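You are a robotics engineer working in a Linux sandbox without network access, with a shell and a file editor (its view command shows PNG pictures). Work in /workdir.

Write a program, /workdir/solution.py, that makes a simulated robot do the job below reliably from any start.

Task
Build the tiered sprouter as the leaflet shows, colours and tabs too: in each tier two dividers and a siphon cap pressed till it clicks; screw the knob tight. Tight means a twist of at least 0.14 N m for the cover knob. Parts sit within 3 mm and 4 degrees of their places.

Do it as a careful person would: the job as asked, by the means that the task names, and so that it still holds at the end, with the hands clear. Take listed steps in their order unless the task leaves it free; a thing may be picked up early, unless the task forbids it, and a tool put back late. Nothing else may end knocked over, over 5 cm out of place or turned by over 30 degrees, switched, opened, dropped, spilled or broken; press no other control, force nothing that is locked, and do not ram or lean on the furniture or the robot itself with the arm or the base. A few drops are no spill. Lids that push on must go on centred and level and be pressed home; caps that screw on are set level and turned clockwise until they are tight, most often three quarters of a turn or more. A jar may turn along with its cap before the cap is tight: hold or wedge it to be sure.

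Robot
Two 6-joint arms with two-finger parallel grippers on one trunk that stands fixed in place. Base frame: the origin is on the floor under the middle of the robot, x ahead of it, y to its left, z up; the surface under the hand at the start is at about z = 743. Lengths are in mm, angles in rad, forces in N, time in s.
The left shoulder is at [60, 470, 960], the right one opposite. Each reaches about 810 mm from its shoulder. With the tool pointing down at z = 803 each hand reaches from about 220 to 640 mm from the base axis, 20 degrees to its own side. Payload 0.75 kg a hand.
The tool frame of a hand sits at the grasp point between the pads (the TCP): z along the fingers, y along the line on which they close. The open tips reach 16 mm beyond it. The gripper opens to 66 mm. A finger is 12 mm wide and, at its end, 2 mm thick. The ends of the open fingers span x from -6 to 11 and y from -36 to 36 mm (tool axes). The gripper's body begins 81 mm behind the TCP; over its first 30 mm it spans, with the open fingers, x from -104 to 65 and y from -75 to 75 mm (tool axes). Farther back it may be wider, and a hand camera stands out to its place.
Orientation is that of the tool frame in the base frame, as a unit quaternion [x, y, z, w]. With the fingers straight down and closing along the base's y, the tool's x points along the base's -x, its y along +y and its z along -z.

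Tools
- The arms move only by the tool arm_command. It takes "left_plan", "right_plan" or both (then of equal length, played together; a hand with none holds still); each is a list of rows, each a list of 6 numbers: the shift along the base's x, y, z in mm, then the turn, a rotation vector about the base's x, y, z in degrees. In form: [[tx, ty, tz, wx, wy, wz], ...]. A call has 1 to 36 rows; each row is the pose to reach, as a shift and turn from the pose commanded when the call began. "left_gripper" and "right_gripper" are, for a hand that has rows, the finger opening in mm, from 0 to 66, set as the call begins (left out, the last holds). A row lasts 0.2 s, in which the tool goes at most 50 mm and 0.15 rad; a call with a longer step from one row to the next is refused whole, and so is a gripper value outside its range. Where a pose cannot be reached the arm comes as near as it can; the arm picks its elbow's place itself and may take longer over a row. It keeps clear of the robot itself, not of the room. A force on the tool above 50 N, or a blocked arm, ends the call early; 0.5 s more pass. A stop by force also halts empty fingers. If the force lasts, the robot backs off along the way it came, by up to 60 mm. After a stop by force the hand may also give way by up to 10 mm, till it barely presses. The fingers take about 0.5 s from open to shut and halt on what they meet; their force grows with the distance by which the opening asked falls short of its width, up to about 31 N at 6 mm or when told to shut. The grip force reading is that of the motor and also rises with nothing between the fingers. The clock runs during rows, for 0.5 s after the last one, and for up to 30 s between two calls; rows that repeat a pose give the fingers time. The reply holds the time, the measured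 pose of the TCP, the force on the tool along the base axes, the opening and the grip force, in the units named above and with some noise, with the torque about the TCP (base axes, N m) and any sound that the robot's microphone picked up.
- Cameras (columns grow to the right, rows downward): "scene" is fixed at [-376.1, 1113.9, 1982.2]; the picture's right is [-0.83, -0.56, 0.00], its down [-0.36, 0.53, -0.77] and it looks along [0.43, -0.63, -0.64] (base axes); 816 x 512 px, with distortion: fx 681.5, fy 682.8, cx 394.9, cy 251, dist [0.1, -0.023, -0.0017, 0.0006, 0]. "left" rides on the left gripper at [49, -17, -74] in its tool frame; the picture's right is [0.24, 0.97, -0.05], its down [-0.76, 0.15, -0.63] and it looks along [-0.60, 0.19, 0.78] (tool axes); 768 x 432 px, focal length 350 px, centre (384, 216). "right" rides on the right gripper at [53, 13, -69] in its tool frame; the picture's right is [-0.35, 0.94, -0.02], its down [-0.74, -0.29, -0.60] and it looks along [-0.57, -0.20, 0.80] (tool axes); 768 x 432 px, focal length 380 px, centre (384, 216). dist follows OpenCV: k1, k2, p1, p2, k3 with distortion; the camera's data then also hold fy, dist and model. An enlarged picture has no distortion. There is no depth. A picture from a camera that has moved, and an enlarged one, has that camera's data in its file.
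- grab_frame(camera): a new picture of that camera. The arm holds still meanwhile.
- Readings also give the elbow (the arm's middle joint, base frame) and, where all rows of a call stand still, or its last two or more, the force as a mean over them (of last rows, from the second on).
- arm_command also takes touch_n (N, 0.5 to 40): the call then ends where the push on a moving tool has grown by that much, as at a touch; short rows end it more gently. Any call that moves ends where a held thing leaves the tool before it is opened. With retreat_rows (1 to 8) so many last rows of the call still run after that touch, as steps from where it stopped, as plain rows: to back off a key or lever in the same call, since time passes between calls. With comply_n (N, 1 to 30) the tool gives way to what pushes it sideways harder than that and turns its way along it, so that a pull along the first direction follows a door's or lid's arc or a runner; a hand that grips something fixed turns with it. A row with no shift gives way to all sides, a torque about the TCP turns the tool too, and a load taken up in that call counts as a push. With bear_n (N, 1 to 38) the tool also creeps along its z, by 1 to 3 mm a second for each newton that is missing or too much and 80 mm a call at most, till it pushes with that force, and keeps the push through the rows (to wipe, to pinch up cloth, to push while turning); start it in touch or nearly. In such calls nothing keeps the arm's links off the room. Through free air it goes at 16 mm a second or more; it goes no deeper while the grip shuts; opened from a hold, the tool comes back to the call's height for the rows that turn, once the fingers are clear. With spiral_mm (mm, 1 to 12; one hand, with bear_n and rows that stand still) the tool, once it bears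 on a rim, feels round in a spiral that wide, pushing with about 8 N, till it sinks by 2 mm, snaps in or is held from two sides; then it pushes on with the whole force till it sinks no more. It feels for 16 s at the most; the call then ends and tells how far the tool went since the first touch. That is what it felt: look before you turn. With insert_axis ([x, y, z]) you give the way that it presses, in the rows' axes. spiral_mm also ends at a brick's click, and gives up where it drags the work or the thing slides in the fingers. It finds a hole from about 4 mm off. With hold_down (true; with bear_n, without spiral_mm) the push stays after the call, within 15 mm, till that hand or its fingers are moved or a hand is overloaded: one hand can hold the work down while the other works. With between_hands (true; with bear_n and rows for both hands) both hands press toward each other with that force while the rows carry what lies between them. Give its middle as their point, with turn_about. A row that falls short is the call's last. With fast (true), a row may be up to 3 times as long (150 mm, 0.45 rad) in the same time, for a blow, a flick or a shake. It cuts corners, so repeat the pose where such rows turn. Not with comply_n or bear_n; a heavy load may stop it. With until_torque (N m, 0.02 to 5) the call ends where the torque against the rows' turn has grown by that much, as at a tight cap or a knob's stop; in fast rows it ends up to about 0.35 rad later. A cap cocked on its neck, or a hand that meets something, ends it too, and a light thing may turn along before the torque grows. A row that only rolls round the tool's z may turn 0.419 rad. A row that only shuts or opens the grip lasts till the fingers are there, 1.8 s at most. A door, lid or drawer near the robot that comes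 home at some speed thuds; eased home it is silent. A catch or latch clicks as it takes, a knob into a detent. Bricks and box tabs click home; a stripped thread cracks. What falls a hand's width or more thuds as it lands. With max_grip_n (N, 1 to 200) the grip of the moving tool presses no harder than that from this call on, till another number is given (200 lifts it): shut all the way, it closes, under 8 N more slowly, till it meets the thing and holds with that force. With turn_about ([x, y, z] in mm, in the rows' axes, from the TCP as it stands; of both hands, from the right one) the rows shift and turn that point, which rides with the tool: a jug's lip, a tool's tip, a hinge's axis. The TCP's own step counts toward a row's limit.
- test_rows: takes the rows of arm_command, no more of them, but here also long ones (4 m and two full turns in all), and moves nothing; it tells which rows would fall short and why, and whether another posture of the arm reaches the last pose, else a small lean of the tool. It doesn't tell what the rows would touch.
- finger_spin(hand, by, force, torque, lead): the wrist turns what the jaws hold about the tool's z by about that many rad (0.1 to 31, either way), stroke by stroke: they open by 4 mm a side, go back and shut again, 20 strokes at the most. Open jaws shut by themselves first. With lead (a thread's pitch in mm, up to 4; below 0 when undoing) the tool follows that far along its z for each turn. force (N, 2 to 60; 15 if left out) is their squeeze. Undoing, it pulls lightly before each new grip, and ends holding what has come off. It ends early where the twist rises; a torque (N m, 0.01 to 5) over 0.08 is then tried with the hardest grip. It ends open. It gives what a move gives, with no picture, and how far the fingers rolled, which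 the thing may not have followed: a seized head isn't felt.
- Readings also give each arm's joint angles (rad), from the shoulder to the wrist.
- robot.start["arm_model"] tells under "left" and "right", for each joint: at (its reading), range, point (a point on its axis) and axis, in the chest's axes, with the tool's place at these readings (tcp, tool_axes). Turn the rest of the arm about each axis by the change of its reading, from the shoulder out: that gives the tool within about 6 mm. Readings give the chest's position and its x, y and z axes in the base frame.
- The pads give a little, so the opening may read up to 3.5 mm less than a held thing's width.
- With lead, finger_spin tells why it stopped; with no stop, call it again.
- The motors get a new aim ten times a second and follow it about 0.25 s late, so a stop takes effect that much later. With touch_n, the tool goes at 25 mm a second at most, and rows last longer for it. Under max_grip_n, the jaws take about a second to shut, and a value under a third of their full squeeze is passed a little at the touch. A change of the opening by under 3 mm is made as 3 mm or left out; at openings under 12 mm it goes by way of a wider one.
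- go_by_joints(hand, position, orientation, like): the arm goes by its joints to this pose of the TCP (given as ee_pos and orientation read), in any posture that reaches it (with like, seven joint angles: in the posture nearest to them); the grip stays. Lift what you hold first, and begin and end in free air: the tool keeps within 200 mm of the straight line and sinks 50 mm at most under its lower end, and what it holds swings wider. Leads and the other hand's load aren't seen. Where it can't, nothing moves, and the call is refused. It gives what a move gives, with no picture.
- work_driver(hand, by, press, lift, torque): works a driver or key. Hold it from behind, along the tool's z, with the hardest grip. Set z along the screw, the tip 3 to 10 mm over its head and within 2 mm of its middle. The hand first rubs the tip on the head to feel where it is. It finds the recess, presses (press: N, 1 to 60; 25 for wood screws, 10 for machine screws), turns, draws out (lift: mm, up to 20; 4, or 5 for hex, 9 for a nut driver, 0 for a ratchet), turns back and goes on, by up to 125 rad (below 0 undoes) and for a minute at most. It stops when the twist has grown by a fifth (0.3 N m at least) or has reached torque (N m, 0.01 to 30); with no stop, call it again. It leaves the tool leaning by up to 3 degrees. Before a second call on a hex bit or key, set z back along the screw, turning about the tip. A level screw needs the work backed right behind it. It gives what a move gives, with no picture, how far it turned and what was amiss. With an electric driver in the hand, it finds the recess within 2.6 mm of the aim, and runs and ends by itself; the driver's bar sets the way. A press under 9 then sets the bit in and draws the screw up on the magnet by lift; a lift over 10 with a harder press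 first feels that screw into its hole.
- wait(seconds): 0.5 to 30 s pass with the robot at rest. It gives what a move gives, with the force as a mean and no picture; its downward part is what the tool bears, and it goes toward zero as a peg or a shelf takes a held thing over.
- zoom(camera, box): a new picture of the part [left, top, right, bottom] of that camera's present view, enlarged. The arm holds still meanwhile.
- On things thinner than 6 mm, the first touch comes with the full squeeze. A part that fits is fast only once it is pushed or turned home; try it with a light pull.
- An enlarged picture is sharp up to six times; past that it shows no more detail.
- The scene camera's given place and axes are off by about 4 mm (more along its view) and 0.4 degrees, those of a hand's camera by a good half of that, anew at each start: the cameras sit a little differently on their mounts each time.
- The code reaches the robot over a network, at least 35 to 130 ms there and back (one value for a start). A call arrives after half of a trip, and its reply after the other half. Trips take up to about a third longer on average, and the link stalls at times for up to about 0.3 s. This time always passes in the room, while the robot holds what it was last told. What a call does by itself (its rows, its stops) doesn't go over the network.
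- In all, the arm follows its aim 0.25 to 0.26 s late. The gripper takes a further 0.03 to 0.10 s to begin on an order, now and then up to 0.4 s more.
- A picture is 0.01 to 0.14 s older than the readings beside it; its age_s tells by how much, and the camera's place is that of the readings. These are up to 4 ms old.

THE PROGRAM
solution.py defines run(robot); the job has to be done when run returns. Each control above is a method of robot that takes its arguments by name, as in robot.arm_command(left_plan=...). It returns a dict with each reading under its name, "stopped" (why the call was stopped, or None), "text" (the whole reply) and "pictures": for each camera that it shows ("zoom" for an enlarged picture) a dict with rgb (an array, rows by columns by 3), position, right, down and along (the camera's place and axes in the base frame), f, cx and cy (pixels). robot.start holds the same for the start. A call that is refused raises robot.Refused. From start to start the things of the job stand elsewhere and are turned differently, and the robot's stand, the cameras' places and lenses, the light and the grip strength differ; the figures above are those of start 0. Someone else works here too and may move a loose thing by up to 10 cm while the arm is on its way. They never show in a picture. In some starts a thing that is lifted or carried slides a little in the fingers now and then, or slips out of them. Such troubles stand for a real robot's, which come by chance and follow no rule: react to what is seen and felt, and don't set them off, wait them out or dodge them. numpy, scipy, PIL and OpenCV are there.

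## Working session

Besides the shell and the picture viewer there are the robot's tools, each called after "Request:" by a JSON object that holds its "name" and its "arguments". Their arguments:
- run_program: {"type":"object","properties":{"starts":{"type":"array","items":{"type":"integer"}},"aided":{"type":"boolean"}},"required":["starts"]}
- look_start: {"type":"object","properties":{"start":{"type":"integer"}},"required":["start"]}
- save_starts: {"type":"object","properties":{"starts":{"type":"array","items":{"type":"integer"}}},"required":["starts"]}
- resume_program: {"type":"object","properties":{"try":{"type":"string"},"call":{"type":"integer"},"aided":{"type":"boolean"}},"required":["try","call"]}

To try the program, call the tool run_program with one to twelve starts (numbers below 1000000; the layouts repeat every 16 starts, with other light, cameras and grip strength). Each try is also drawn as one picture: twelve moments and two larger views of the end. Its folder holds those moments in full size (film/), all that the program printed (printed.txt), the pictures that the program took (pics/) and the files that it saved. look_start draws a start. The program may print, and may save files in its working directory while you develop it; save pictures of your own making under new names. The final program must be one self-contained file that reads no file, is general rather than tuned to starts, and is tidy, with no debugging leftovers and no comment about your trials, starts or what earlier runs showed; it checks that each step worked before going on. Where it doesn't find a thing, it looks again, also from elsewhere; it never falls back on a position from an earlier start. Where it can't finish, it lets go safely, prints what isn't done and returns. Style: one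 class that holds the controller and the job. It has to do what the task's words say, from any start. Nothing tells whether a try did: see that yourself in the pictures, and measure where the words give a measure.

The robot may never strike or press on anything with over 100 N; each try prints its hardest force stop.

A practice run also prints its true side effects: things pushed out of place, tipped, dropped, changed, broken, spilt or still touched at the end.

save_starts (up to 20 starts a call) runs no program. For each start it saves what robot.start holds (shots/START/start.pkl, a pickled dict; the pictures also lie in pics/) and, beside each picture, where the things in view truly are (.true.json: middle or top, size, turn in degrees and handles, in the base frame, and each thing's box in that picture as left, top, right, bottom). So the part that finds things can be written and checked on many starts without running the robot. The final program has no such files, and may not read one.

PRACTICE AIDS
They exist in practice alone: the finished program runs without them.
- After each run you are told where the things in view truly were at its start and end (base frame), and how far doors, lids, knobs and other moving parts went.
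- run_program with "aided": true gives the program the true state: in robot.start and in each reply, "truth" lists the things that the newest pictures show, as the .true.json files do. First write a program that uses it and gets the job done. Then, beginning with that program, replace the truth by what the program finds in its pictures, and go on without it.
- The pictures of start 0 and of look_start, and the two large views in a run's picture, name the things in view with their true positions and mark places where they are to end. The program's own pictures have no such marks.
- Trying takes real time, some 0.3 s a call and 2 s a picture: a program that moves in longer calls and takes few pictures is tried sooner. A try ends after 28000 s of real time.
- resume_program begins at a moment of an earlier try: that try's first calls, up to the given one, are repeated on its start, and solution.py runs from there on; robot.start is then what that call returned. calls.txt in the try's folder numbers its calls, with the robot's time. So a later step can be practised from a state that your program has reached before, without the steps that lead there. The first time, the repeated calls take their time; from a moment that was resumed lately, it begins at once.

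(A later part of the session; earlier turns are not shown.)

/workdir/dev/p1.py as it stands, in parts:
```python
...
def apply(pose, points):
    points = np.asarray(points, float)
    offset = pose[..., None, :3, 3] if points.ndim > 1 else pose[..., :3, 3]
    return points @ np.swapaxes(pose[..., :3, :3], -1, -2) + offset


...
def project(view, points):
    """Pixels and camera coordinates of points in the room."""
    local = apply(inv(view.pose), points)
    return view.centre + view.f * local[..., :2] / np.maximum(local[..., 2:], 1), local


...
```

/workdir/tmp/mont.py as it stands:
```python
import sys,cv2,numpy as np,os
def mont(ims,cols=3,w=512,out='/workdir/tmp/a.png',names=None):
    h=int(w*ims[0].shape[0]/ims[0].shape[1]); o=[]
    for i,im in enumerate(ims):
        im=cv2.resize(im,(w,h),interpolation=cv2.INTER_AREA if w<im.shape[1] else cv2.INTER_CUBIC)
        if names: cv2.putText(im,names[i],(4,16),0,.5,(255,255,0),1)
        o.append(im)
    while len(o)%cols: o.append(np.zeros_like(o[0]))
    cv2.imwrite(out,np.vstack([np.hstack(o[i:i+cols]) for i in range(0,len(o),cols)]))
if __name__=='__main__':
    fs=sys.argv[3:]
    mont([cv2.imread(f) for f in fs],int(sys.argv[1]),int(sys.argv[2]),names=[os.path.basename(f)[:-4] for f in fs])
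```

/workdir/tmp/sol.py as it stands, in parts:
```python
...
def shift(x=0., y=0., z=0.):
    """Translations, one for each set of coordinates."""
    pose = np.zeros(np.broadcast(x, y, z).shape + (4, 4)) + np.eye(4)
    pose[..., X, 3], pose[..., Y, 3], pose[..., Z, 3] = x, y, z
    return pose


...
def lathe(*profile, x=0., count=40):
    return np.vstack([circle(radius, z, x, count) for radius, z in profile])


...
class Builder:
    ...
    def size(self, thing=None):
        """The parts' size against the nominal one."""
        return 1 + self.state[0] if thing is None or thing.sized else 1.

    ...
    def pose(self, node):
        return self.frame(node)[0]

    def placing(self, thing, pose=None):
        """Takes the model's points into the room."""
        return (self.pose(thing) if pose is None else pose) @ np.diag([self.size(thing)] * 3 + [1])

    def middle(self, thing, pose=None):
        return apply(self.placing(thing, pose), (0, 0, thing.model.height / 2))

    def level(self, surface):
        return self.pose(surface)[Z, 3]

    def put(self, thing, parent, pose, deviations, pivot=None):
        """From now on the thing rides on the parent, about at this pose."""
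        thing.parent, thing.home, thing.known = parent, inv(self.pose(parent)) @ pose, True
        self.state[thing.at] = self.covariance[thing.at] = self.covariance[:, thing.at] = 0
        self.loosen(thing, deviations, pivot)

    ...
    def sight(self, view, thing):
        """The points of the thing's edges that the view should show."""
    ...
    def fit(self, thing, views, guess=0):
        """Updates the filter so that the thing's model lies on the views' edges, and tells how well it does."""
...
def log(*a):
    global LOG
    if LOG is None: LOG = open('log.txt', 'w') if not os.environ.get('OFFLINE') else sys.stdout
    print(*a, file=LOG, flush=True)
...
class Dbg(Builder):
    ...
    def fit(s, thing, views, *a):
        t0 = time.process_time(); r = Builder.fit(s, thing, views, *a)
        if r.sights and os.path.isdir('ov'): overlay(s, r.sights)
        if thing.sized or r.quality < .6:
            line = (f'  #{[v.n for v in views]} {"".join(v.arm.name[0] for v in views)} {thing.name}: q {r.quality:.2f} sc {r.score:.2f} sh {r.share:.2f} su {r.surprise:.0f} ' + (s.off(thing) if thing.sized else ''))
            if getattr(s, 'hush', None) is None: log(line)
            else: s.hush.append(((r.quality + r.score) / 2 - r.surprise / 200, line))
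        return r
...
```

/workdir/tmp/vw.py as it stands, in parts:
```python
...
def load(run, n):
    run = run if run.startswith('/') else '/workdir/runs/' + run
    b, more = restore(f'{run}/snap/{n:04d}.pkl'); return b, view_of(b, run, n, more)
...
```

```bash
cd /workdir && cat dev/p5*.py
```

```text
    # ------------------------------------------------------------ choosing grips and places

    def holds(self, thing):
        """Ways to take a thing as it lies: tool poses in its frame, and the width that each spans."""
        model, pose = thing.model, self.pose(thing)
        if model.twins is not None or lean(pose) < .3:
            return self.sized(model.grips) @ shift(*-TIP), np.full(len(model.grips), model.across * self.size())
        tilts = np.arange(-45, 46, 7.5)
        heading = np.arctan2(pose[Y, Z], pose[X, Z])
        yaws = around(16 if lean(pose) > 2.8 else 4 if abs(lean(pose) - pi / 2) < .3 else 2)
        tips = shift((5 * abs(np.sin(radians(tilts))) - 6) * np.tan(radians(tilts))) @ pinches(shift(z=-6), tilts)
        grips = product(inv(pose) @ shift(*self.middle(thing)), turn(Z, heading + yaws), tips @ shift(*-TIP))
        return grips, np.where(abs(grips[:, Z, Y]) > .7, model.height, model.across) * self.size()

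    @staticmethod
    def in_hand(thing, grips):
        """The grips, with a round thing's frame turned about its axis so that it lines up with the fingers."""
        if thing.model.twins is not None:
            return grips
        roll = np.where(abs(grips[:, Z, Y]) > .7, np.arctan2(grips[:, Y, Z], grips[:, X, Z]),
                        np.arctan2(-grips[:, X, Y], grips[:, Y, Y]))
        return turn(Z, -roll) @ grips

    def effort(self, arm, poses):
        """The cost of holding the tool at the poses and a little above them."""
        return ((self.solve(arm, poses)[1] + self.solve(arm, shift(z=45) @ poses)[1]) / 2 + 2 * (pi - lean(poses)) ** 2
                + norm(poses[:, :2, 3] - arm.shoulder[:2], axis=1) / 500)

    def crowding(self, arm, poses, opening, thing):
        fingers, body = self.clearance(arm, poses, opening, ignore=[thing, self.other(arm)])
        return (np.maximum(7 - fingers, 0) / 4) ** 3 + (np.maximum(16 - body, 0) / 8) ** 3

    def plan(self, thing, goals, costs=0., limit=25.):
        """The cheapest way to carry the thing to one of the goal poses, or None."""
        takes, widths = self.holds(thing)
        grips, best = self.in_hand(thing, takes), Record(cost=limit, arm=None)
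        gapes = widths + thing.model.gape - thing.model.across
        for arm, gape in [(arm, gape) for arm in self.arms for gape in set(gapes)]:
            taking = np.where(gapes == gape, self.effort(arm, self.pose(thing) @ takes), np.inf)
            usable = np.flatnonzero(taking < best.cost)
            taking[usable] += self.crowding(arm, self.pose(thing) @ takes[usable], gape, thing)
            usable = np.argsort(taking)[:min((taking < best.cost).sum(), 12000 // len(goals))]
            leaves = product(goals, grips[usable])
            totals = self.effort(arm, leaves) + (np.resize(costs, len(goals))[:, None] + taking[usable]).ravel()
            for batch in np.array_split(np.argsort(totals), len(totals) // 60 + 1):
                if not len(batch) or totals[batch[0]] >= best.cost:
                    break
                totals[batch] += self.crowding(arm, leaves[batch], gape, thing)
                if totals[batch].min() < best.cost:
                    goal, grip = divmod(batch[totals[batch].argmin()], len(usable))
                    best = Record(cost=totals[batch].min(), arm=arm, thing=thing, goal=goals[goal], gape=gape,
                                  take=takes[usable[grip]], grip=grips[usable[grip]], width=widths[usable[grip]])
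        return best if best.arm else None

    def room_round(self, points, but):
        """How far points lie, seen from above, from all known things but one."""
        taken = np.zeros(CELLS.shape[:2], 'u1')
        for thing in self.known():
            if thing is not but:
                fill_hull(taken, ((apply(self.placing(thing), thing.model.corners)[:, :2] - MAP_LOW) / MAP_CELL)[:, ::-1], 1)
        return self.distance_to(taken > 0, points)

    def free_spots(self, thing, arms):
        """A few places on even, bare ground in easy reach of the arms."""
        kinds = self.ground_votes.argmax(0)
        even = np.maximum(self.distance_to(kinds != TABLE, CELLS), self.distance_to(kinds != BOARD, CELLS))
        cost = (6 * ramp(even, 30, 8) ** 2 + 3 * ramp(self.room_round(CELLS, thing), 90, 0) ** 2
                + 9 * ramp(self.beyond(CELLS), 0, 60) ** 2 + norm(CELLS - self.middle(thing)[:2], axis=2) / 400)
        for arm in arms:
            cost += ((norm(CELLS - arm.shoulder[:2], axis=2) - 390) / 130) ** 2
        cost[even < 10] = np.inf
        spots, costs = [], []
        while len(spots) < 5 and np.isfinite(cost).any():
            cell = np.unravel_index(cost.argmin(), cost.shape)
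            spots.append(shift(*CELLS[cell], self.level(self.board if kinds[cell] == BOARD else self.table)))
            costs.append(cost[cell])
            cost[norm(CELLS - CELLS[cell], axis=2) < 45] = np.inf
        return np.reshape(spots, (-1, 4, 4)), np.array(costs)

    def site_cost(self, poses):
        """How awkward it would be for the arms to build on a base at these poses."""
        left, right = (poses[:, :2, 3] - arm.shoulder[:2] for arm in self.arms)
        crosswise = abs((unit(right) * poses[:, :2, X]).sum(1))
        rim = apply(self.placing(self.base, poses), np.vstack([rounded(78, 58, 6, 0)[::4], circle(58, 0, count=4)]))
        return ((np.maximum(norm(left, axis=1) - 510, 0) / 35) ** 2 + (np.maximum(norm(right, axis=1) - 560, 0) / 70) ** 2
                + (np.maximum(norm(right, axis=1) - 540, 0) * crosswise / 25) ** 2
                + 4 * ramp(self.room_round(rim, self.base).min(1), 35, 0) ** 2)

    def sites(self):
        """Poses for the base on bare table, and their costs."""
        here = self.pose(self.base)
        under = depth_in(BASE, apply(inv(self.placing(self.base)), np.dstack([CELLS, CELLS[..., 0] * 0 + here[Z, 3]]))) < 10
        blocked = (self.ground_votes.argmax(0) != TABLE) & ~under | (self.ground_votes.argmax(0) == BOARD) & ~under
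        blocked = cv2.morphologyEx(blocked.astype('u1'), cv2.MORPH_OPEN, np.ones((5, 5))) > 0
        poses = product(shift(*np.meshgrid(np.arange(280, 520, 10), np.arange(-100, 130, 10)), here[Z, 3]),
                        turn(Z, around(24)))
        corners = apply(self.placing(self.base, poses), block(np.linspace(-78, 78, 9), np.linspace(-58, 58, 7), (0,)))
        costs = (self.site_cost(poses) + 20 * ramp(self.distance_to(blocked, corners).min(1), 14, -2) ** 2
                 + 20 * ramp(self.beyond(poses[:, :3, 3]), -55, -20) ** 2
                 + norm(poses[:, :3, 3] - here[:3, 3], axis=1) / 200 + .3 * (1 - poses[:, :3, X] @ here[:3, X]))
        order = np.argsort(costs)[:40]
        return poses[order], costs[order]

    # ------------------------------------------------------------ handling

    def make_way(self, arm, pose):
        """Takes the other hand away if it is near the pose."""
        if norm(apply(self.pose(self.other(arm)), (0, 0, -90))[:2] - apply(pose, (0, 0, -90))[:2]) < 200:
            self.park(self.other(arm))

    def pick(self, move):
        """Takes the thing and lifts it. False if it has gone from its place or isn't in the fingers."""
        arm, thing = move.arm, move.thing
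        self.make_way(arm, self.pose(thing) @ move.take)
        self.travel(arm, shift(z=55) @ self.pose(thing) @ move.take, OPEN)
        for height in (24, 0):
            if not self.track(thing, [self.look(arm, [thing])], (1.5, 1.5, .3, 0, 0, .02), .5):
                self.lose(thing)
                return False
            self.glide(arm, shift(z=height) @ self.pose(thing) @ move.take, tries=3, tolerance=.8, opening=move.gape)
        self.grip(arm, 0)
        if not max(.4 * move.width, move.width - 4) < arm.width < 1.05 * move.width + 2.8:
            self.grip(arm, move.gape)
            self.glide(arm, shift(z=40) @ self.pose(arm))
            self.lose(thing)
            return False
        arm.held = move.thing
        self.put(thing, arm, self.pose(arm) @ inv(move.grip), GRASP, apply(self.pose(arm), TIP))
        move.bias = arm.bias.copy()
        self.glide(arm, shift(z=25) @ self.pose(arm), tries=3, tolerance=4)
        return self.holding(move)

    def holding(self, move):
        """Whether the thing is still between the fingers."""
        if move.arm.held and move.arm.width < .5 * move.width:
            move.arm.held = None
            self.lose(move.thing)
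        return move.arm.held is not None

    def carrying(self, move, pose):
        """The tool's pose that gives the held thing this one, or as nearly as level as the arm can reach."""
        grip = inv(self.pose(move.thing)) @ self.pose(move.arm)
        swing = change_between(pose @ grip, pose @ move.grip) * (0, 0, 0, 1, 1, 1)
        poses = np.array([nudged(pose, share * swing) @ grip for share in np.linspace(0, 1, 9)])
        return poses[np.argmax(np.r_[np.isfinite(self.solve(move.arm, poses[:-1])[1]), True])]

    def let_go(self, move, parent, pose, deviations):
        arm = move.arm
        self.follow(arm, [arm.joints], free=False)
        self.grip(arm, move.gape)
        arm.held, arm.bias = None, move.bias
        self.put(move.thing, parent, pose, deviations)
        self.glide(arm, shift(z=45) @ self.pose(arm))

    def set_down(self, move, rest):
        """Puts the held thing on the ground at the goal, from where it settles into the resting pose."""
        arm, thing = move.arm, move.thing
        self.make_way(arm, self.carrying(move, move.goal))
        self.travel(arm, self.carrying(move, shift(z=18) @ move.goal))
        if not self.holding(move):
            return False
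        self.track_held(thing, [self.look(arm, [thing])])
        self.glide(arm, self.carrying(move, shift(z=6) @ move.goal))
        self.glide(arm, self.carrying(move, shift(z=-1.5) @ move.goal), .1, free=False)
        surface, rise, tipped = self.resting(thing)
        self.let_go(move, surface, rest, (3, 3, min(rise, 1.5), .005, .005, .05))
        self.anchor(thing, arm.camera)
        self.grip(arm, OPEN)
        if not self.track(thing, [self.look(arm, [thing])], least=.7):
            self.lose(thing)
        return thing.known

    def stand_by(self, move):
        """Puts the free hand where it sees the support and is out of the working hand's way."""
        watcher, point = self.other(move.arm), apply(self.placing(move.support), (0, 0, 30))
        self.make_way(watcher, shift(*point) @ DOWN)
        move.arm.bound_for = shift(z=(0, 45, 90)) @ self.over(move) @ move.grip
        self.view_from(watcher, point, 310, 40, self.outward(watcher, point))
        move.arm.bound_for = []

    def find_stack(self, move):
        """Makes sure, before the working hand shades it, of where the stack stands."""
        watcher = self.other(move.arm)
        for attempt in range(3):
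            self.loosen(self.base, SKID)
            if self.track(move.support, [self.look(watcher, [move.support])], least=.5):
                return
            self.loosen(self.base, (40, 40, 0, 0, 0, .2))
            self.view_from(watcher, self.middle(move.support), 380, 55 + 10 * attempt)
            self.relocate(move.support, self.look(watcher), 140)
            self.stand_by(move)
        raise GiveUp(f'the {move.support.name} was not found again')

    def watch(self, move, touched=False):
        """Measures with both cameras how the thing stands to its support. False if it isn't seen."""
        views = [self.look(arm, [move.support, move.thing], 10) for arm in (self.other(move.arm), move.arm)]
        slack = 4 if touched else 1
        found = self.track_held(move.thing, views, slack) if move.arm.held else self.track(move.thing, views)
        if found and move.support is not self.base:
            for slack in (.2 * slack, 3):
                self.loosen(self.base, slack * SKID)
                if self.track(move.support, views, least=.4):
                    break
        return found

    def over(self, move, height=0.):
        """The thing's pose at some height over its place."""
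        return self.pose(move.support) @ shift(z=height * self.size()) @ move.place

    def misfit(self, move):
        """How far the thing is beside its place, how high over it its highest foot is, and how much it leans."""
        model, miss = move.thing.model, change_between(self.over(move), self.pose(move.thing))
        corners = apply(inv(self.over(move)) @ self.placing(move.thing), model.corners)
        return Record(aside=norm(miss[:2]) + (model.twins is not None) * model.radius * abs(miss[5]) / 2,
                      height=miss[Z] / self.size(), top=(corners[:, Z] / self.size() - model.corners[:, Z]).max(),
                      lean=norm(miss[3:5]))

    def steer(self, move, height, pace, aside=UPRIGHT, **options):
        return self.glide(move.arm, self.carrying(move, self.over(move, height) @ aside), pace, **options)

    def line_up(self, move, height, aside, touched):
        """Brings the held thing, by sight, level and to some height over its place."""
        for _ in range(3):
            self.steer(move, height, .2, aside, tries=2, tolerance=1)
            if not (self.holding(move) and self.watch(move, touched)):
                break
            if self.misfit(move).aside < 3 and self.misfit(move).lean < .03:
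                break
        return self.holding(move)

    def thread(self, move, gate):
        """Tries, a little differently each time, to get the held thing through a narrow part of its way."""
        for attempt, aside in enumerate(FEELERS):
            if not self.line_up(move, gate + 6, aside, attempt > 0):
                return False
            for step in range(7):
                miss = change_between(self.over(move, gate) @ aside, self.pose(move.thing))
                if step and norm(miss[:2]) + move.thing.model.radius * abs(miss[5]) / 2 < .45 + .05 * step:
                    break
                self.steer(move, gate + np.clip(miss[Z] - 1.2, 2, 5), .1, aside)
            self.steer(move, gate - 5, .05, aside, free=False)
            if self.holding(move) and self.misfit(move).top < gate - 1:
                self.watch(move, True)
                if self.misfit(move).top < gate - 1.8:
                    return True
        return False

    def lower(self, move):
        """Brings the held thing down to its place on the support."""
        gates = move.thing.model.gates
        self.travel(move.arm, self.carrying(move, self.over(move, gates[0] + 22)))
        if not (self.holding(move) and self.watch(move) and all(self.thread(move, gate) for gate in gates)):
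            return False
        for push in (2, 6, 10):
            self.steer(move, 0, .08, push=push, free=False)
            if not self.holding(move) or self.misfit(move).height < 2.5:
                return self.holding(move)
        return False

    def snap(self, arm, pushes):
        """Pushes down harder and harder till a click is heard."""
        for push in pushes:
            if not self.clicked():
                self.follow(arm, [arm.joints], push=push, free=False)
        return self.clicked()

    def clicked(self):
        return 'snap' in self.sounds or 'click' in self.sounds

    def press(self, move):
        """Presses on top of a cap with the shut fingertips."""
        arm = move.arm
        pose = self.over(move) @ move.grip
        pose[:3, 3] += apply(self.placing(move.thing), (0, 0, CAP.height)) - apply(pose, TIP)
        self.glide(arm, shift(z=20) @ pose, opening=0)
        self.glide(arm, shift(z=5) @ pose, .1, tries=5)
        self.glide(arm, pose, .05, free=False)
        self.snap(arm, (12, 20, 28, 36))
        self.follow(arm, [arm.joints], free=False)
        self.glide(arm, shift(z=35) @ pose)
        return self.clicked()

    def seat(self, move):
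        """Sets the held thing into its place and lets it go. Tells whether it then sits right."""
        arm, thing = move.arm, move.thing
        aside, self.sounds = shift(z=20) @ self.pose(arm), ''
        for _ in range(2):
            self.find_stack(move)
            lowered = self.lower(move)
            if not arm.held:
                return False
            if lowered:
                break
            self.glide(arm, shift(z=thing.model.gates[0] + 12) @ self.pose(arm), .15)
            self.travel(arm, aside)
        else:
            raise GiveUp(f'the {thing.name} does not go in')
        if thing.model is CAP:
            self.snap(arm, (12, 18, 24))
            self.let_go(move, move.support, self.over(move), (.5, .5, .5, .008, .008, 0))
            return self.clicked() or self.press(move) or self.press(move)
        self.let_go(move, move.support, self.pose(thing), (1, 1, 1.5, .02, .02, .01))
        self.grip(arm, OPEN)
        if not self.watch(move, True):
            self.view_from(arm, self.middle(thing), 250, 60)
            self.loosen(thing, (2, 2, 3, .05, .05, .03))
            if not self.watch(move, True):
                return False
        return max(self.misfit(move).aside, self.misfit(move).top) < 2.5
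```

```bash
cd /workdir && cat dev/p6*.py dev/dbg.py; cat tmp/ed.py tmp/lg.sh tmp/ov.sh
```

```text
    # ------------------------------------------------------------ the job

    def place_base(self):
        """Moves the base, if need be, to where both hands can work on it."""
        for _ in range(5):
            if not self.find(self.base):
                continue
            sites, costs = self.sites()
            if self.site_cost(self.pose(self.base)[None])[0] < costs[0] + .5:
                return
            move = self.plan(self.base, sites, costs)
            if not move or (self.pick(move) and self.set_down(move, move.goal)):
                return
        raise GiveUp('the base was not found')

    def restage(self, thing):
        """Moves a round thing to a handy spot: upright if it can be, else lying so that it can be stood up next."""
        arm = self.nearest_arm(self.middle(thing))
        spots, costs = self.free_spots(thing, [arm])
        spots, costs = product(spots, turn(Z, around(12))), np.repeat(costs, 12)
        goals = product(spots, turn(Y, radians([0, -8, 8, -16, 16, -90, 90, -105, 105])))
        rests = product(spots, turn(Y, radians([0, 0, 0, 0, 0, -90, 90, -90, 90])))
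        for poses in (goals, rests):
            poses[:, Z, 3] += poses[:, Z, 3] - apply(self.placing(thing, poses), thing.model.corners)[..., Z].min(1)
        costs = np.repeat(costs, 9) + 15 * (lean(goals) - lean(rests)) ** 2
        lying = rests[lean(rests) > 1]
        raising = product(shift(*self.middle(thing, lying).T) @ turn(Z, np.arctan2(lying[:, Y, Z], lying[:, X, Z])),
                          turn(Y, radians(41)), BOTH_WAYS, DOWN @ shift(z=4) @ shift(*-TIP))
        raising = self.effort(arm, raising) + self.crowding(arm, raising, thing.model.gape, thing)
        costs[lean(rests) > 1] += 6 + raising.reshape(-1, 2).min(1)
        move = self.plan(thing, goals, costs, 50)
        if not move:
            raise GiveUp(f'the {thing.name} cannot be reached')
        if self.pick(move):
            self.set_down(move, rests[abs(goals - move.goal).sum((1, 2)).argmin()])

    def choose(self, loose, support, place):
        """The best way to bring one of the loose things to the place; one that is already on the support goes first."""
        for thing in loose:
            if thing.disturbed or not self.known(loose):
                self.find(thing)
        moves = []
        for thing in [thing for thing in loose if thing.parent is support] or self.known(loose):
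            if self.find(thing) and lean(self.pose(thing)) < .3:
                is_round = thing.model.twins is None
                goals = self.pose(support) @ self.sized(place) @ (turn(Z, around(24)) if is_round else thing.model.twins)
                watcher = self.other(self.nearest_arm(self.middle(thing)))
                hiding = (unit(goals[:, :2, 3] - watcher.shoulder[:2]) * goals[:, :2, Y]).sum(1) ** 2
                moves.append(self.plan(thing, goals, hiding * is_round))
        return min(filter(None, moves), key=lambda move: move.cost, default=None)

    def add(self, choices, support, place):
        """Fits one of the choices at a place on the support."""
        loose = [thing for thing in choices if not thing.fitted]
        for _ in range(9):
            move = self.choose(loose, support, place)
            if not move:
                for thing in self.known(loose)[:1]:
                    self.restage(thing)
                continue
            move.support, move.place = support, inv(self.pose(support)) @ move.goal
            self.stand_by(move)
            if self.pick(move) and self.seat(move):
                move.thing.fitted = True
                return
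        raise GiveUp(f'the {choices[0].model.name} could not be fitted')

    def steps(self):
        support, place = self.base, shift(z=36)
        for tier in self.tiers:
            yield [tier], support, place
            yield self.dividers, tier, shift(-SLOT_X, 0, 8)
            yield self.dividers, tier, shift(SLOT_X, 0, 8)
            yield self.caps, tier, shift(STEM_X, 0, 10)
            support, place = tier, shift(z=34) @ turn(Z, pi)
        yield [self.cover], support, place
        yield [self.knob], self.cover, shift(z=21)

    def build(self):
        self.begin()
        self.survey()
        self.place_base()
        for step in self.steps():
            self.add(*step)


def run(robot):
    Builder(robot).build()


# ======================================================== development only
import os, pickle, time, sys, traceback, copy
np.set_printoptions(precision=1, suppress=True, linewidth=200)
LOG = None
def log(*a):
    global LOG
    if LOG is None: LOG = open('log.txt', 'w') if not os.environ.get('OFFLINE') else sys.stdout
    print(*a, file=LOG, flush=True)
class Tap:
    def __init__(s, robot, n=0): s.r = robot; s.start = robot.start; s.Refused = robot.Refused; s.n = n; s.truth = robot.start.get('truth'); s.clock = 0
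    def __getattr__(s, name):
        def call(**kw):
            out = getattr(s.r, name)(**kw); s.n += 1; s.clock = out.get('clock', s.clock)
            if out.get('truth') and out['pictures']:
                new = out['truth']; many = ('bed divider', 'siphon cap')
                s.truth = new + [t for t in (s.truth or []) if not any(u['name'] == t['name'] and (t['name'] not in many or norm(np.subtract(u['centre'], t['centre'])) < 6) for u in new)]
            extra = [l for l in out['text'].split('\n') if not l.startswith(('clock', 'left', 'right', 'chest', 'truth'))] if not out['pictures'] else []
            if out.get('stopped') or extra: log(f'  #{s.n} {name}:', out.get('stopped'), ' | '.join(extra)[:400])
            return out
        return call
def overlay(b, sights, im=None):
    for s in sights:
        if not hasattr(s.view, 'im'): s.view.im = np.ascontiguousarray((255 * np.clip(s.view.rgb[..., ::-1] / 255, 0, 1) ** .8).astype('u1'))
        s.view.pose = b.pose(s.view.arm.camera)
        for p, w in zip(project(s.view, apply(b.placing(s.thing), s.points))[0], s.weights):
            cv2.circle(s.view.im, tuple(np.clip(p * 16, -9e4, 9e4).astype(int).tolist()), 14, (255, 80, 0) if w > .5 else (255, 0, 255), -1, cv2.LINE_AA, 4)
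        cv2.imwrite(f'ov/{s.view.n:04d}.jpg', s.view.im)
TRUE = {'base': ('sprouter base', (0, -.9, 21)), 'cover': ('sprouter cover', (0, 0, 15.5)), 'knob': ('cover knob', (0, 0, 9.5)), 'divider': ('bed divider', (0, 0, 12)), 'siphon': ('siphon cap', (0, 0, 10))}
class Dbg(Builder):
    def dump(s, name, **more):
        d = {k: v for k, v in s.__dict__.items() if k not in ('robot', 'reply')}
        pickle.dump((d, more), open(f'snap/{name}.pkl', 'wb'))
    def look(s, arm, *a, **k):
        v = Builder.look(s, arm, *a, **k); v.n = s.robot.n
        s.dump(f'{v.n:04d}', arm=arm.name, f=v.f, centre=v.centre, truth=s.robot.truth)
        return v
    def off(s, thing):
        name, c = TRUE.get(thing.name.split()[0], (thing.name, (9, 0, 20)))
        p = apply(s.placing(thing), c); T = [t for t in (s.robot.truth or []) if t['name'] == name]
        if not T: return f'at {p}'
        t = min(T, key=lambda t: norm(p - t['centre'])); M = s.pose(thing); per = 360 if thing.model in (TIER, BASE) else 180
        dy = (np.degrees(np.arctan2(M[1, 0], M[0, 0])) - t['yaw'] + per / 2) % per - per / 2
        return f"at {p.round()} err {p - t['centre']}" + (f' yaw {dy:.1f}' if thing.model.twins is not None else '') + f" tilt {np.degrees(lean(M)):.1f}/{t.get('tilt')}"
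    def fit(s, thing, views, *a):
        t0 = time.process_time(); r = Builder.fit(s, thing, views, *a)
        if r.sights and os.path.isdir('ov'): overlay(s, r.sights)
        if thing.sized or r.quality < .6:
            line = (f'  #{[v.n for v in views]} {"".join(v.arm.name[0] for v in views)} {thing.name}: q {r.quality:.2f} sc {r.score:.2f} sh {r.share:.2f} su {r.surprise:.0f} ' + (s.off(thing) if thing.sized else ''))
            if getattr(s, 'hush', None) is None: log(line)
            else: s.hush.append(((r.quality + r.score) / 2 - r.surprise / 200, line))
        return r
    def check_mark(s, thing, view):
        was = thing.checked; r = Builder.check_mark(s, thing, view)
        if not was and thing.checked: log('    mark', thing.name, np.round(r, 2).tolist(), thing.checked)
        return r
    def plan(s, thing, goals, *a):
        t0 = time.process_time(); m = Builder.plan(s, thing, goals, *a)
        if m: log(f'    plan {thing.name}: {m.arm.name} cost {m.cost:.1f} tilts {180 - np.degrees(lean(s.pose(thing) @ m.take)):.0f} {180 - np.degrees(lean(m.goal @ m.grip)):.0f} w {m.width:.1f} goal {m.goal[:3, 3].round()} lean {np.degrees(lean(m.goal)):.0f} yaw {np.degrees(np.arctan2(m.goal[1, 0], m.goal[0, 0])):.0f} cpu {time.process_time() - t0:.1f}')
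        else: log('    plan', thing.name, None)
        return m
    def glide(s, arm, pose, *a, **k):
        n = s.robot.n; r = Builder.glide(s, arm, pose, *a, **k); m = change_between(pose, s.pose(arm))
        log(f'    glide x{s.robot.n - n} off {m[:3]} {np.degrees(m[3:])} F {arm.force} w {arm.width}')
        return r
    def follow(s, arm, waypoints, *a, **k):
        before = [arm.joints.copy(), arm.aim.copy(), np.array(waypoints[-1]) - ([arm.joints, *waypoints][-2])]; r = Builder.follow(s, arm, waypoints, *a, **k)
        open('moves.txt', 'a').write(' '.join(map(str, np.r_[arm is s.left, k.get('free', True) and r, bool(arm.held) and arm.held.model.radius, (a or [1])[0], np.ravel(before), waypoints[-1], arm.aim, arm.joints, arm.force].round(6))) + '\n')
        if k.get('push'): log(f'    push {k["push"]}: moved {(s.pose(arm) - s.tool_at(arm, waypoints[-1]))[:3, 3]} z {s.pose(arm)[2, 3]:.1f} F {arm.force} w {arm.width}', {k: v for k, v in s.reply.items() if not k.startswith(('left', 'right', 'chest', 'text', 'truth', 'pictures', 'clock'))})
        if abs(arm.joints - waypoints[-1]).max() > .03: log('    !! lag', ((arm.joints - waypoints[-1]) * 1e3).round(), arm.force)
        return r
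    def track_held(s, thing, views, *a):
        s.hush = []; r = Builder.track_held(s, thing, views, *a); lines = s.hush; s.hush = None
        for l in lines[:1]: log(l[1])
        if len(lines) > 1: log('  searched' + max(lines[1:])[1])
        return r
    def grip(s, arm, *a, **k):
        r = Builder.grip(s, arm, *a, **k); log(f'    #{s.robot.n} grip {a} w {arm.width} N {s.reply[arm.name + "_grasp_force"]} F {arm.force}')
        return r
    def watch(s, move, *a):
        r = Builder.watch(s, move, *a); m = change_between(move.place, inv(s.pose(move.support)) @ s.pose(move.thing))
        log(f'    watch {r} off {m[:3]} {np.degrees(m[3:])} inhand {s.state[move.thing.at] * np.repeat([1, 57.3], 3)}')
        return r
    def report(s):
        log('   size', s.size(), 'table', s.level(s.table), 'board', s.level(s.board))
        for t in s.known(): log('   =', t.name, t.checked, s.off(t), 'axis yaw', round(np.degrees(np.arctan2(*s.pose(t)[1::-1, 2]))) if t.model.twins is None else '')
        log('   unknown', [t.name for t in s.parts if not t.known])
def traced(name, snap=False):
    f = getattr(Builder, name, None)
    if f is None: return
    def g(s, *a, **k):
        brief = lambda v: v if isinstance(v, bool) else v.name if hasattr(v, 'name') else [brief(w) for w in v] if isinstance(v, list) and len(v) < 4 else v[:3, 3].round().tolist() if np.ndim(v) == 2 and np.shape(v) == (4, 4) else np.round(v, 2).tolist() if isinstance(v, (int, float, tuple)) or (isinstance(v, np.ndarray) and v.size < 4) else v if isinstance(v, str) else '.'
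        n = s.robot.n; log(f'#{n} t={s.robot.clock:.0f} cpu={time.process_time():.0f} {name}', *[brief(v) for v in a])
        if snap: s.dump(f'{name}_{n:04d}', args=a)
        r = f(s, *a, **k)
        if isinstance(r, (bool, np.bool_)) and not r: log(f'  #{s.robot.n} {name} FAILED')
        return r
    setattr(Dbg, name, g)
def restore(path, robot=None):
    d, more = pickle.load(open(path, 'rb')); b = Dbg.__new__(Dbg); b.sounds = ''; b.__dict__.update(d); b.robot = robot or Record(n=0, clock=0, truth=more.get('truth'))
    for t in b.parts: t.model = {'base': BASE, 'cover': COVER, 'knob': KNOB, 'divider': DIVIDER, 'siphon': CAP}.get(t.name.split()[0], TIER)
    for a in b.arms:
        for k, f in a.fingers.items(): f.model = FINGERS[k]
    return b, more
def run(robot):
    os.makedirs('ov', exist_ok=True); os.makedirs('snap', exist_ok=True); cv2.setNumThreads(1)
    if RESUME:
        b, more = restore(RESUME, Tap(robot, int(RESUME[-8:-4]))); b.read(robot.start); globals()['args'] = more.get('args')
    else: b = Dbg(Tap(robot))
    try: exec(MAIN, {**globals(), "b": b})
    except Exception: log(traceback.format_exc()); print(traceback.format_exc()[-150:])
    b.dump(f'end_{b.robot.n:04d}'); log('END', b.robot.n, b.robot.clock, 'cpu', time.process_time())
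for n in 'search inspect view_from park pick set_down line_up press let_go lose restage'.split(): traced(n)
for n in 'survey place_base add seat thread'.split(): traced(n, True)
def sub(path, old, new, count=1):
    s = open(path).read()
    assert s.count(old) >= 1, (path, old[:60], 'missing')
    assert count != 1 or s.count(old) == 1, (path, old[:60], s.count(old))
    open(path, 'w').write(s.replace(old, new))
def method(path, name, new):
    import re
    s = open(path).read()
    m = re.search(r'^( *)def %s\(.*?(?=^\1(?:def |@|# ---)|^\S|\Z)' % name, s, re.S | re.M)
    assert m, (path, name)
    body = m.group(0); tail = body[len(body.rstrip('\n')):]
    open(path, 'w').write(s[:m.start()] + (new.strip('\n') + tail if new else '') + s[m.end():])
#!/bin/bash
# lg.sh run [from-call] [to-call] [level]: level 0 = steps only, 1 = + watch/push, 2 = all
f=$(ls -d /workdir/runs/$1*)/log.txt
awk -v a=${2:-0} -v b=${3:-99999} '{ if (match($0,/#\[?[0-9]+/)) { s=substr($0,RSTART,RLENGTH); gsub(/[^0-9]/,"",s); n=s+0 } if (n>=a && n<=b) print }' $f |
case ${4:-1} in 0) grep -v "^    glide\|: q \|^    watch\|view_from\| grip \|^    plan divider\|let_go\| park\| inspect";; 1) grep -v "^    glide\|: q \|view_from\|^    plan divider\|let_go\| park" | sed 's/inhand.*//';; *) cat;; esac | sed 's/np.float64//; s/cpu=[0-9]* //' | cut -c1-${W:-170}
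#!/bin/bash
# ov.sh run cols width n...
r=$1; c=$2; w=$3; shift 3; f=""; for n in "$@"; do f="$f $(ls /workdir/runs/$r*/ov/$(printf %04d $n).jpg)"; done; python3 /workdir/tmp/mont.py $c $w $f
```

```bash
cd /workdir && cat tmp/t2.py tmp/vw.py tmp/mock.py tmp/cp.py; tmp/lg.sh 028 800 9999 2; grep -h -A12 '"cover knob"' shots/0/pics/*scene*.true.json | head -30
```

```text
from vw import *
run='028_start0'; ims=[]
for pair in [(730,731),(804,805)]:
    b,v=load(run,pair[1]); w=view_of(b,run,pair[0]); t=b.cover
    b.fit(t,[w,v]); ims.append(draw(b,w,[t,b.tiers[2]]))
for n in (811,813):
    b,v=load(run,n); t=b.knob; b.put(t,b.board,shift(*b.middle(t)-(0,0,9.5)),(5,5,5,.001,.001,.001)); b.fit(t,[v]); b.fit(t,[v]); ims.append(draw(b,v,[t]))
show(ims)
# helpers: load a snapshot + its picture as a view
import os, sys, glob, json; os.environ['OFFLINE']='1'; sys.path.insert(0,'/workdir/tmp')
from sol import *
def load(run, n):
    run = run if run.startswith('/') else '/workdir/runs/' + run
    b, more = restore(f'{run}/snap/{n:04d}.pkl'); return b, view_of(b, run, n, more)
def view_of(b, run, n, more=None):
    run = run if run.startswith('/') else '/workdir/runs/' + run
    more = more or pickle.load(open(f'{run}/snap/{n:04d}.pkl', 'rb'))[1]
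    arm = b.left if more['arm'] == 'left' else b.right
    snaps = sorted(int(os.path.basename(p)[:4]) for p in glob.glob(f'{run}/snap/[0-9]*.pkl'))
    pics = sorted(glob.glob(f'{run}/pics/*.png'), key=lambda p: int(os.path.basename(p).split('_')[0]))[-len(snaps):]
    rgb = cv2.imread(pics[snaps.index(n)])[..., ::-1]
    v = Record(arm=arm, n=n, pose=b.pose(arm.camera), f=more['f'], centre=more['centre'], size=rgb.shape[1::-1], rgb=cv2.GaussianBlur(rgb.astype('f4'), (0, 0), .7) * getattr(arm, "gains", 1))
    return v
def draw(b, v, things, gamma=.6, k=1):
    im = (255 * np.clip(v.rgb[..., ::-1] / 255, 0, 1) ** gamma).astype('u1').copy()
    if k != 1: im = cv2.resize(im, None, fx=k, fy=k, interpolation=cv2.INTER_CUBIC)
    for t, c in zip(things, [(255, 0, 255), (255, 80, 0), (0, 0, 255), (0, 255, 255)] * 5):
        for p in b.sight(v, t).pixels: cv2.circle(im, tuple((((p + .5) * k - .5) * 16).astype(int).tolist()), 12, c, -1, cv2.LINE_AA, 4)
    return im
def show(ims, cols=2, path='/workdir/tmp/a.png'):
    while len(ims) % cols: ims = ims + [ims[0] * 0]
    cv2.imwrite(path, np.vstack([np.hstack(ims[i:i + cols]) for i in range(0, len(ims), cols)]))
def scat(x, y, title='', xl=None, yl=None, c=None, w=320, h=260, step=None):
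    x, y = np.asarray(x, float), np.asarray(y, float); im = np.full((h, w, 3), 255, 'u1')
    if not len(x): return im
    xl = xl or (x.min() - .1, x.max() + .1); yl = yl or (y.min() - .1, y.max() + .1)
    fx = lambda v: int((v - xl[0]) / (xl[1] - xl[0]) * (w - 1)); fy = lambda v: int((yl[1] - v) / (yl[1] - yl[0]) * (h - 1))
    def ticks(l):
        s = min([s for s in (.01, .02, .05, .1, .2, .5, 1, 2, 5, 10, 20, 50, 100, 200, 500) if (l[1] - l[0]) / s < 10]); return np.arange(np.ceil(l[0] / s), l[1] / s) * s
    for t in ticks(xl): cv2.line(im, (fx(t), 0), (fx(t), h), (220 - 80 * int(t == 0),) * 3); cv2.putText(im, f'{t:g}', (fx(t), h - 3), 0, .35, (0, 0, 0))
    for t in ticks(yl): cv2.line(im, (0, fy(t)), (w, fy(t)), (220 - 80 * int(t == 0),) * 3); cv2.putText(im, f'{t:g}', (0, fy(t)), 0, .35, (0, 0, 0))
    cols = [(200, 0, 0)] * len(x) if c is None else cv2.applyColorMap((255 * (c - np.min(c)) / (np.ptp(c) + 1e-9)).astype('u1'), cv2.COLORMAP_JET)[:, 0].tolist()
    for a, b_, k in zip(x, y, cols): cv2.circle(im, (fx(a), fy(b_)), 2, k, -1)
    cv2.putText(im, title, (30, 12), 0, .45, (0, 0, 160)); cv2.rectangle(im, (0, 0), (w - 1, h - 1), (0, 0, 0)); return im
# smoke test of tmp/sol.py's MAIN from its RESUME snapshot (or argv[1]) with a kinematic stand-in and blind vision
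import os, sys, shutil; sys.path.insert(0,'/workdir/tmp')
shutil.rmtree('/workdir/runs/000_mock', True); os.makedirs('/workdir/runs/000_mock/snap'); os.chdir('/workdir/runs/000_mock')
import sol; from sol import *
b, more = restore(os.path.join('/workdir', sys.argv[1]) if len(sys.argv) > 1 else RESUME)
class Mock:
    class Refused(Exception): pass
    def __init__(s): s.aim = {a.name: a.aim.copy() for a in b.arms}; s.w = {a.name: a.width for a in b.arms}; s.start = s.reply()
    def reply(s, **k):
        r = dict(text='clock', stopped=None, pictures={}, clock=0, heard='snap'); r.update(k)
        for a in b.arms:
            q = s.aim[a.name] + np.mean(resting_lags(a.shoulder, s.aim[a.name]), 0)
            if getattr(s, 'want', {}).get(a.name) is not None: q = s.want[a.name]
            r[a.name + '_ee_pos'] = links(a.shoulder, q)[-1][:3, 3]; q = q * ([-1, 1, 1, -1, 1, -1] if a is b.left else 1)
            r[a.name + '_joint angles'] = np.insert(q, 2, 0).tolist(); r[a.name + '_width'] = s.w[a.name]; r[a.name + '_force'] = [0, 0, 0]; r[a.name + '_torque'] = [0, 0, np.random.rand() * .4]; r[a.name + '_grasp_force'] = 0
        return r
    def arm_command(s, **k):
        for a in b.arms:
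            if a.name + '_plan' in k:
                rows = np.array(k[a.name + '_plan']); assert 0 < len(rows) <= 36 and np.isfinite(rows).all()
                g = k.get(a.name + '_gripper')
                if g is not None: assert 0 <= g <= 66; s.w[a.name] = g or s.width
        return s.reply()
    def grab_frame(s, camera): return s.reply(pictures={camera: dict(rgb=np.zeros((432, 768, 3)), f=350, cx=384, cy=216)})
    def zoom(s, camera, box): return s.reply(pictures={'zoom': dict(rgb=np.zeros((432, 768, 3)), f=350, cx=384, cy=216)})
    def wait(s, seconds): return s.reply()
m = Mock(); m.want = {a.name: a.joints for a in b.arms}; m.width = 0; b.robot = Tap(m)
f0, p0 = Builder.follow, Builder.pick
def follow(s, arm, w, *a, **k): m.want[arm.name] = np.array(w[-1]); return f0(s, arm, w, *a, **k)
Builder.follow = follow
p1 = Dbg.pick
def pick(s, move): m.width = move.width; return p1(s, move)
Dbg.pick = pick
Builder.fit = lambda s, *a: Record(quality=1., score=1., share=1., surprise=0., sights=[])
Dbg.inspect = lambda s, t: setattr(t, 'checked', True) or True
b.read(m.start)
exec(sys.argv[2] if len(sys.argv) > 2 else MAIN, {**vars(sol), 'b': b, 'args': more.get('args')}); print('mock ok', b.robot.n)
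from vw import *
import sol; sol.LOG=open('/dev/null','w')
run=sys.argv[1]; kind=sys.argv[2]; ims=[]
for n in map(int,sys.argv[3:]):
    b,v=load(run,n)
    cands=[t for t in b.known() if t.name.startswith(kind)]
    t=min(cands,key=lambda t:norm(project(v,b.middle(t))[0]-np.array(v.size)/2))
    px,loc=project(v,b.middle(t)); r=v.f/loc[2]*t.model.radius*1.6
    if os.environ.get('FIT'): b.loosen(t,(2,2,2,.01,.01,.01)); Builder.fit(b,t,[v])
    k=400/(2*r); M=np.array([[k,0,200-k*px[0]],[0,k,200-k*px[1]]])
    im=cv2.warpAffine((255*np.clip(v.rgb[...,::-1]/255,0,1)**.6).astype('u1'),M,(400,400),flags=cv2.INTER_CUBIC)
    if os.environ.get('FIT'):
        for p in b.sight(v,t).pixels: cv2.circle(im,tuple(((M@[*p,1])*16).astype(int).tolist()),14,(255,80,0),-1,cv2.LINE_AA,4)
    cv2.putText(im,f'{n} {v.arm.name} {v.f/loc[2]:.1f}px/mm',(5,15),0,.5,(255,255,255)); ims.append(im)
show(ims,4)
    #801 grip ((41.90079885197625),) w 42.2 N 0.2 F [0.4 0.2 0.2]
    glide x1 off [ 0.4  2.  -0.8] [0.  0.1 0.1] F [-1.6  1.3 -3.9] w 42.2
    #803 grip (66.0,) w 66.0 N 0.0 F [-0.1  0.4  0. ]
  #[804, 805] rl cover: q 0.96 sc 0.96 sh 0.94 su 4 at [348.  37. 898.] err [ 0.4 -2.1  1.1] yaw -0.0 tilt 1.0/0
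  #[804, 805] rl orange tier: q 0.17 sc 0.13 sh 0.32 su 3 at [342.  43. 868.] err [1.4 0.2 0.3] yaw -0.3 tilt 0.4/0
  #[804, 805] rl orange tier: q 0.15 sc 0.13 sh 0.33 su 1 at [343.  43. 868.] err [1.5 0.4 0.3] yaw -0.2 tilt 0.4/0
    watch True off [0.4 0.1 0.4] [-1.4 -0.3  0.1] inhand [ 0.1 -0.4 -1.9 -1.3 -0.3 -0. ]
#805 t=1085 view_from left [348.36, 36.92, 906.14] 150 25 -0.98
#807 t=1089 view_from left [348.36, 36.92, 906.14] 150 60 -0.98
#809 t=1092 view_from left [287.66, 349.36, 761.51] 150 30 1.01
#811 t=1098 view_from left [287.66, 349.36, 761.51] 150 60 -0.49
END 813 1103.9 cpu 27.314769587
{"time_s": 0.0, "things": [{"name": "sprouter base", "centre": [462.0, 69.0, 765.0], "size": [156.0, 118.0, 42.0], "yaw": 125.0, "tilt": 0, "foot_top_z": [743.0, 786.0], "box": [331, 257, 377, 308]}, {"name": "green tier", "centre": [489.0, 279.0, 772.0], "size": [168.0, 110.0, 40.0], "yaw": 101.0, "tilt": 0, "foot_top_z": [752.0, 792.0], "box": [261, 291, 330, 352]}, {"name": "bed divider", "centre": [414.0, -337.0, 764.0], "size": [4.0, 103.0, 24.0], "yaw": 106.0, "tilt": 0, "foot_top_z": [752.0, 776.0], "box": [432, 206, 466, 219]}, {"name": "bed divider", "centre": [419.0, -367.0, 764.0], "size": [4.0, 103.0, 24.0], "yaw": 97.0, "tilt": 0, "foot_top_z": [752.0, 776.0], "box": [437, 198, 469, 215]}, {"name": "yellow tier", "centre": [376.0, -219.0, 772.0], "size": [168.0, 110.0, 40.0], "yaw": 115.0, "tilt": 0, "foot_top_z": [752.0, 792.0], "box": [420, 211, 461, 256]}, {"name": "bed divider", "centre": [417.0, -414.0, 764.0], "size": [4.0, 103.0, 24.0], "yaw": 99.0, "tilt": 0, "foot_top_z": [752.0, 776.0], "box": [445, 192, 477, 206]}, {"name": "bed divider", "centre": [555.0, -330.0, 764.0], "size": [4.0, 103.0, 24.0], "yaw": 99.0, "tilt": 0, "foot_top_z": [752.0, 776.0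], "box": [402, 193, 424, 205]}, {"name": "orange tier", "centre": [534.0, -190.0, 772.0], "size": [168.0, 110.0, 40.0], "yaw": -73.0, "tilt": 0, "foot_top_z": [752.0, 792.0], "box": [361, 201, 412, 240]}, {"name": "bed divider", "centre": [554.0, -377.0, 764.0], "size": [4.0, 103.0, 24.0], "yaw": 105.0, "tilt": 0, "foot_top_z": [752.0, 776.0], "box": [403, 186, 433, 197]}, {"name": "bed divider", "centre": [570.0, -402.0, 764.0], "size": [4.0, 103.0, 24.0], "yaw": 101.0, "tilt": 0, "foot_top_z": [752.0, 776.0], "box": [411, 181, 432, 190]}, {"name": "sprouter cover", "centre": [358.0, 253.0, 767.0], "size": [150.0, 110.0, 31.0], "yaw": -78.0, "tilt": 0, "foot_top_z": [752.0, 783.0], "box": [310, 316, 376, 372]}, {"name": "siphon cap", "centre": [483.0, 399.0, 760.0], "size": [16.0, 16.0, 20.0], "yaw": -14.0, "tilt": 90, "foot_top_z": [752.0, 768.0], "box": [259, 355, 269, 362]}, {"name": "siphon cap", "centre": [481.0, 463.0, 760.0], "size": [16.0, 16.0, 20.0], "yaw": 129.0, "tilt": 90, "foot_top_z": [752.0, 768.0], "box": [241, 371, 250, 382]}, {"name": "siphon cap", "centre": [340.0, 431.0, 760.0], "size": [16.0, 16.0, 20.0], "yaw": -74.0, "tilt": 90, "foot_top_z": [752.0, 768.0], "box": [297, 390, 306, 401]}, {"name": "cover knob", "centre": [285.0, 352.0, 761.0], "size": [30.0, 30.0, 19.0], "yaw": -162.0, "tilt": 0, "foot_top_z": [752.0, 771.0], "box": [336, 375, 349, 389]}, {"name": "divider board", "centre": [467.0, -269.0, 753.0], "size": [321.0, 291.0, 19.0], "yaw": -81.0, "tilt": 0, "foot_top_z": [743.0, 763.0], "box": [353, 190, 485, 268]}]}
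```

```bash
cd /workdir/tmp && python3 cp.py 028_start0 knob 811 813 && python3 - <<'E'
from vw import *
a=cv2.imread('a.png')[:, :800]
ims=[]
for n in (807,809):
    b,v=load('028_start0',n)
    p=apply(b.placing(b.cover),(0,0,22)); px,loc=project(v,p); r=v.f/loc[2]*22; k=400/(2*r); M=np.array([[k,0,200-k*px[0]],[0,k,200-k*px[1]]])
    ims.append(cv2.warpAffine((255*np.clip(v.rgb[...,::-1]/255,0,1)**.8).astype('u1'),M,(400,400),flags=cv2.INTER_CUBIC))
cv2.imwrite('a.png',np.hstack([a]+ims))
E
```

```text
(no output)
```

View /workdir/tmp/a.png

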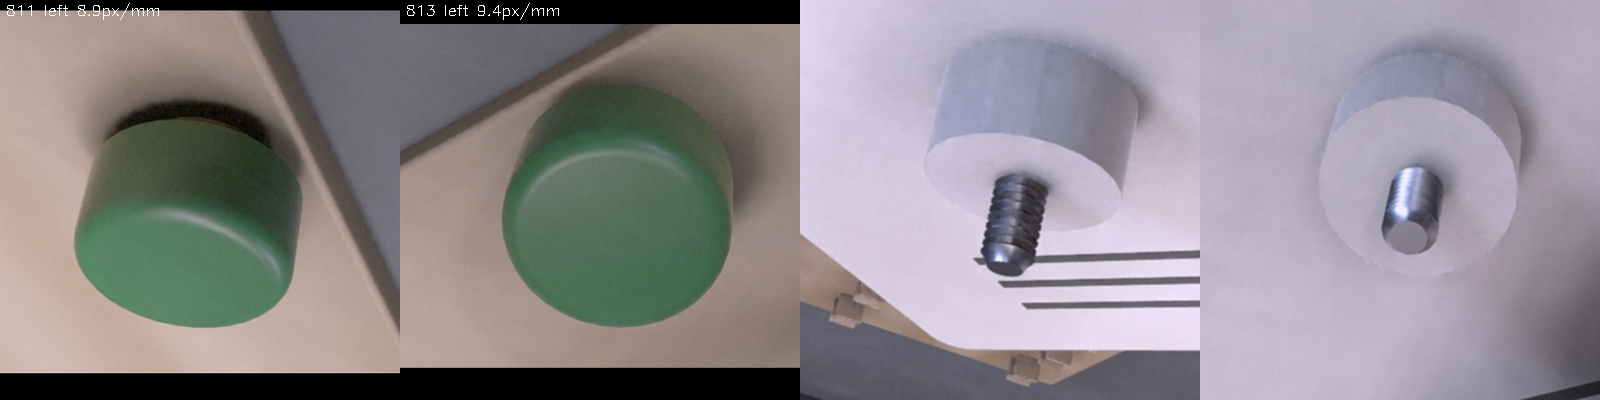

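```bash
cd /workdir/tmp && cat > t3.py <<'E'
from vw import *
import sol; sol.LOG=open('/dev/null','w')
from scipy.optimize import least_squares
run='028_start0'; D=[]
for n in (811,813):
    b,v=load(run,n); t=b.knob; b.put(t,b.board,shift(*b.middle(t)-(0,0,9.5)),(5,5,5,.001,.001,.001)); b.fit(t,[v]); b.fit(t,[v])
    s=b.sight(v,t)
    hsv=cv2.cvtColor(v.rgb,cv2.COLOR_RGB2HSV)
    # segment: greenish
    g=np.log((v.rgb[...,1]+3)/(v.rgb[...,0]+3)); 
    pts=[]
    for p,nn in zip(s.pixels,s.normals):
        st=np.arange(-14,15); grid=(p+nn*st[:,None]).astype('f4')[None]
        prof=cv2.remap(v.rgb,grid,None,cv2.INTER_LINEAR)[0]; gr=norm(np.gradient(np.log(prof+8),axis=0),axis=1); k=gr.argmax(); pts.append(p+nn*st[k])
    pts=np.array(pts); D.append((b,v,t,pts))
    print(n,[tuple(cv2.remap(hsv,(p-4*nn).astype('f4')[None,None],None,1)[0,0].round(2).tolist().__iter__().__class__ and np.round(cv2.remap(hsv,(p-4*nn).astype('f4')[None,None],None,1)[0,0]*(1,100,1)).astype(int).tolist()) for p,nn in list(zip(pts,s.normals))[::8]])
    print('out',[tuple(np.round(cv2.remap(hsv,(p+6*nn).astype('f4')[None,None],None,1)[0,0]*(1,100,1)).astype(int).tolist()) for p,nn in list(zip(pts,s.normals))[::8]])
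def res(x):
    zl,fi=x[:2]; P=lathe((15,zl),*[(15-fi+fi*np.cos(a),19-fi+fi*np.sin(a)) for a in np.linspace(0,pi/2,7)],count=80); out=[]
    for k,(b,v,t,pts) in enumerate(D):
        px=project(v,apply(b.placing(t),P)+x[2+3*k:5+3*k])[0]; eq=ConvexHull(px).equations
        out.append((pts@eq[:,:2].T+eq[:,2]).max(1))
    return np.concatenate(out)
r=least_squares(res,np.r_[3,3,np.zeros(6)],loss='cauchy',diff_step=None); print(r.x.round(2).tolist(),np.median(abs(r.fun)), b.size())
for k,(b,v,t,pts) in enumerate(D): print(b.pose(t)[:3,3]+r.x[2+3*k:5+3*k], b.level(b.board))
E
python3 t3.py
```

```text
811 [(134, 40, 63), (94, 10, 49), (79, 11, 42), (135, 30, 21), (103, 49, 20), (48, 82, 18), (81, 43, 33), (78, 38, 42), (45, 35, 70), (42, 35, 83), (102, 37, 78), (132, 49, 87), (133, 49, 90), (133, 46, 89), (133, 47, 86), (133, 47, 82), (135, 47, 76)]
out [(18, 25, 151), (19, 26, 136), (17, 25, 105), (25, 26, 29), (22, 49, 2), (348, 76, 2), (84, 65, 4), (13, 38, 8), (19, 26, 110), (19, 24, 167), (20, 28, 167), (23, 31, 163), (22, 30, 166), (21, 26, 172), (14, 21, 179), (16, 23, 173), (19, 25, 160)]
813 [(85, 38, 40), (88, 39, 37), (100, 43, 28), (22, 29, 43), (106, 22, 36), (32, 36, 66), (120, 38, 46), (110, 38, 56), (118, 35, 60), (127, 40, 64), (131, 43, 66), (132, 47, 62), (131, 40, 62), (129, 47, 60), (119, 46, 54), (115, 44, 49), (110, 42, 44), (46, 30, 57), (69, 29, 43), (88, 35, 41)]
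out [(21, 25, 53), (20, 24, 50), (22, 26, 40), (17, 26, 87), (17, 23, 73), (15, 22, 95), (18, 24, 102), (19, 25, 110), (19, 25, 119), (20, 26, 126), (20, 26, 126), (20, 26, 118), (21, 28, 116), (20, 28, 113), (19, 27, 113), (19, 25, 115), (18, 21, 96), (22, 21, 41), (25, 27, 42), (17, 23, 53)]
[4.48, 3.3, -1.7, -4.68, 2.77, -1.13, 0.62, 1.67] 0.309599936627194 0.995155335697088
[287.9 348.5 753. ] 752.6370771153306
[287.6 350.7 752.2] 752.6428438714618
```

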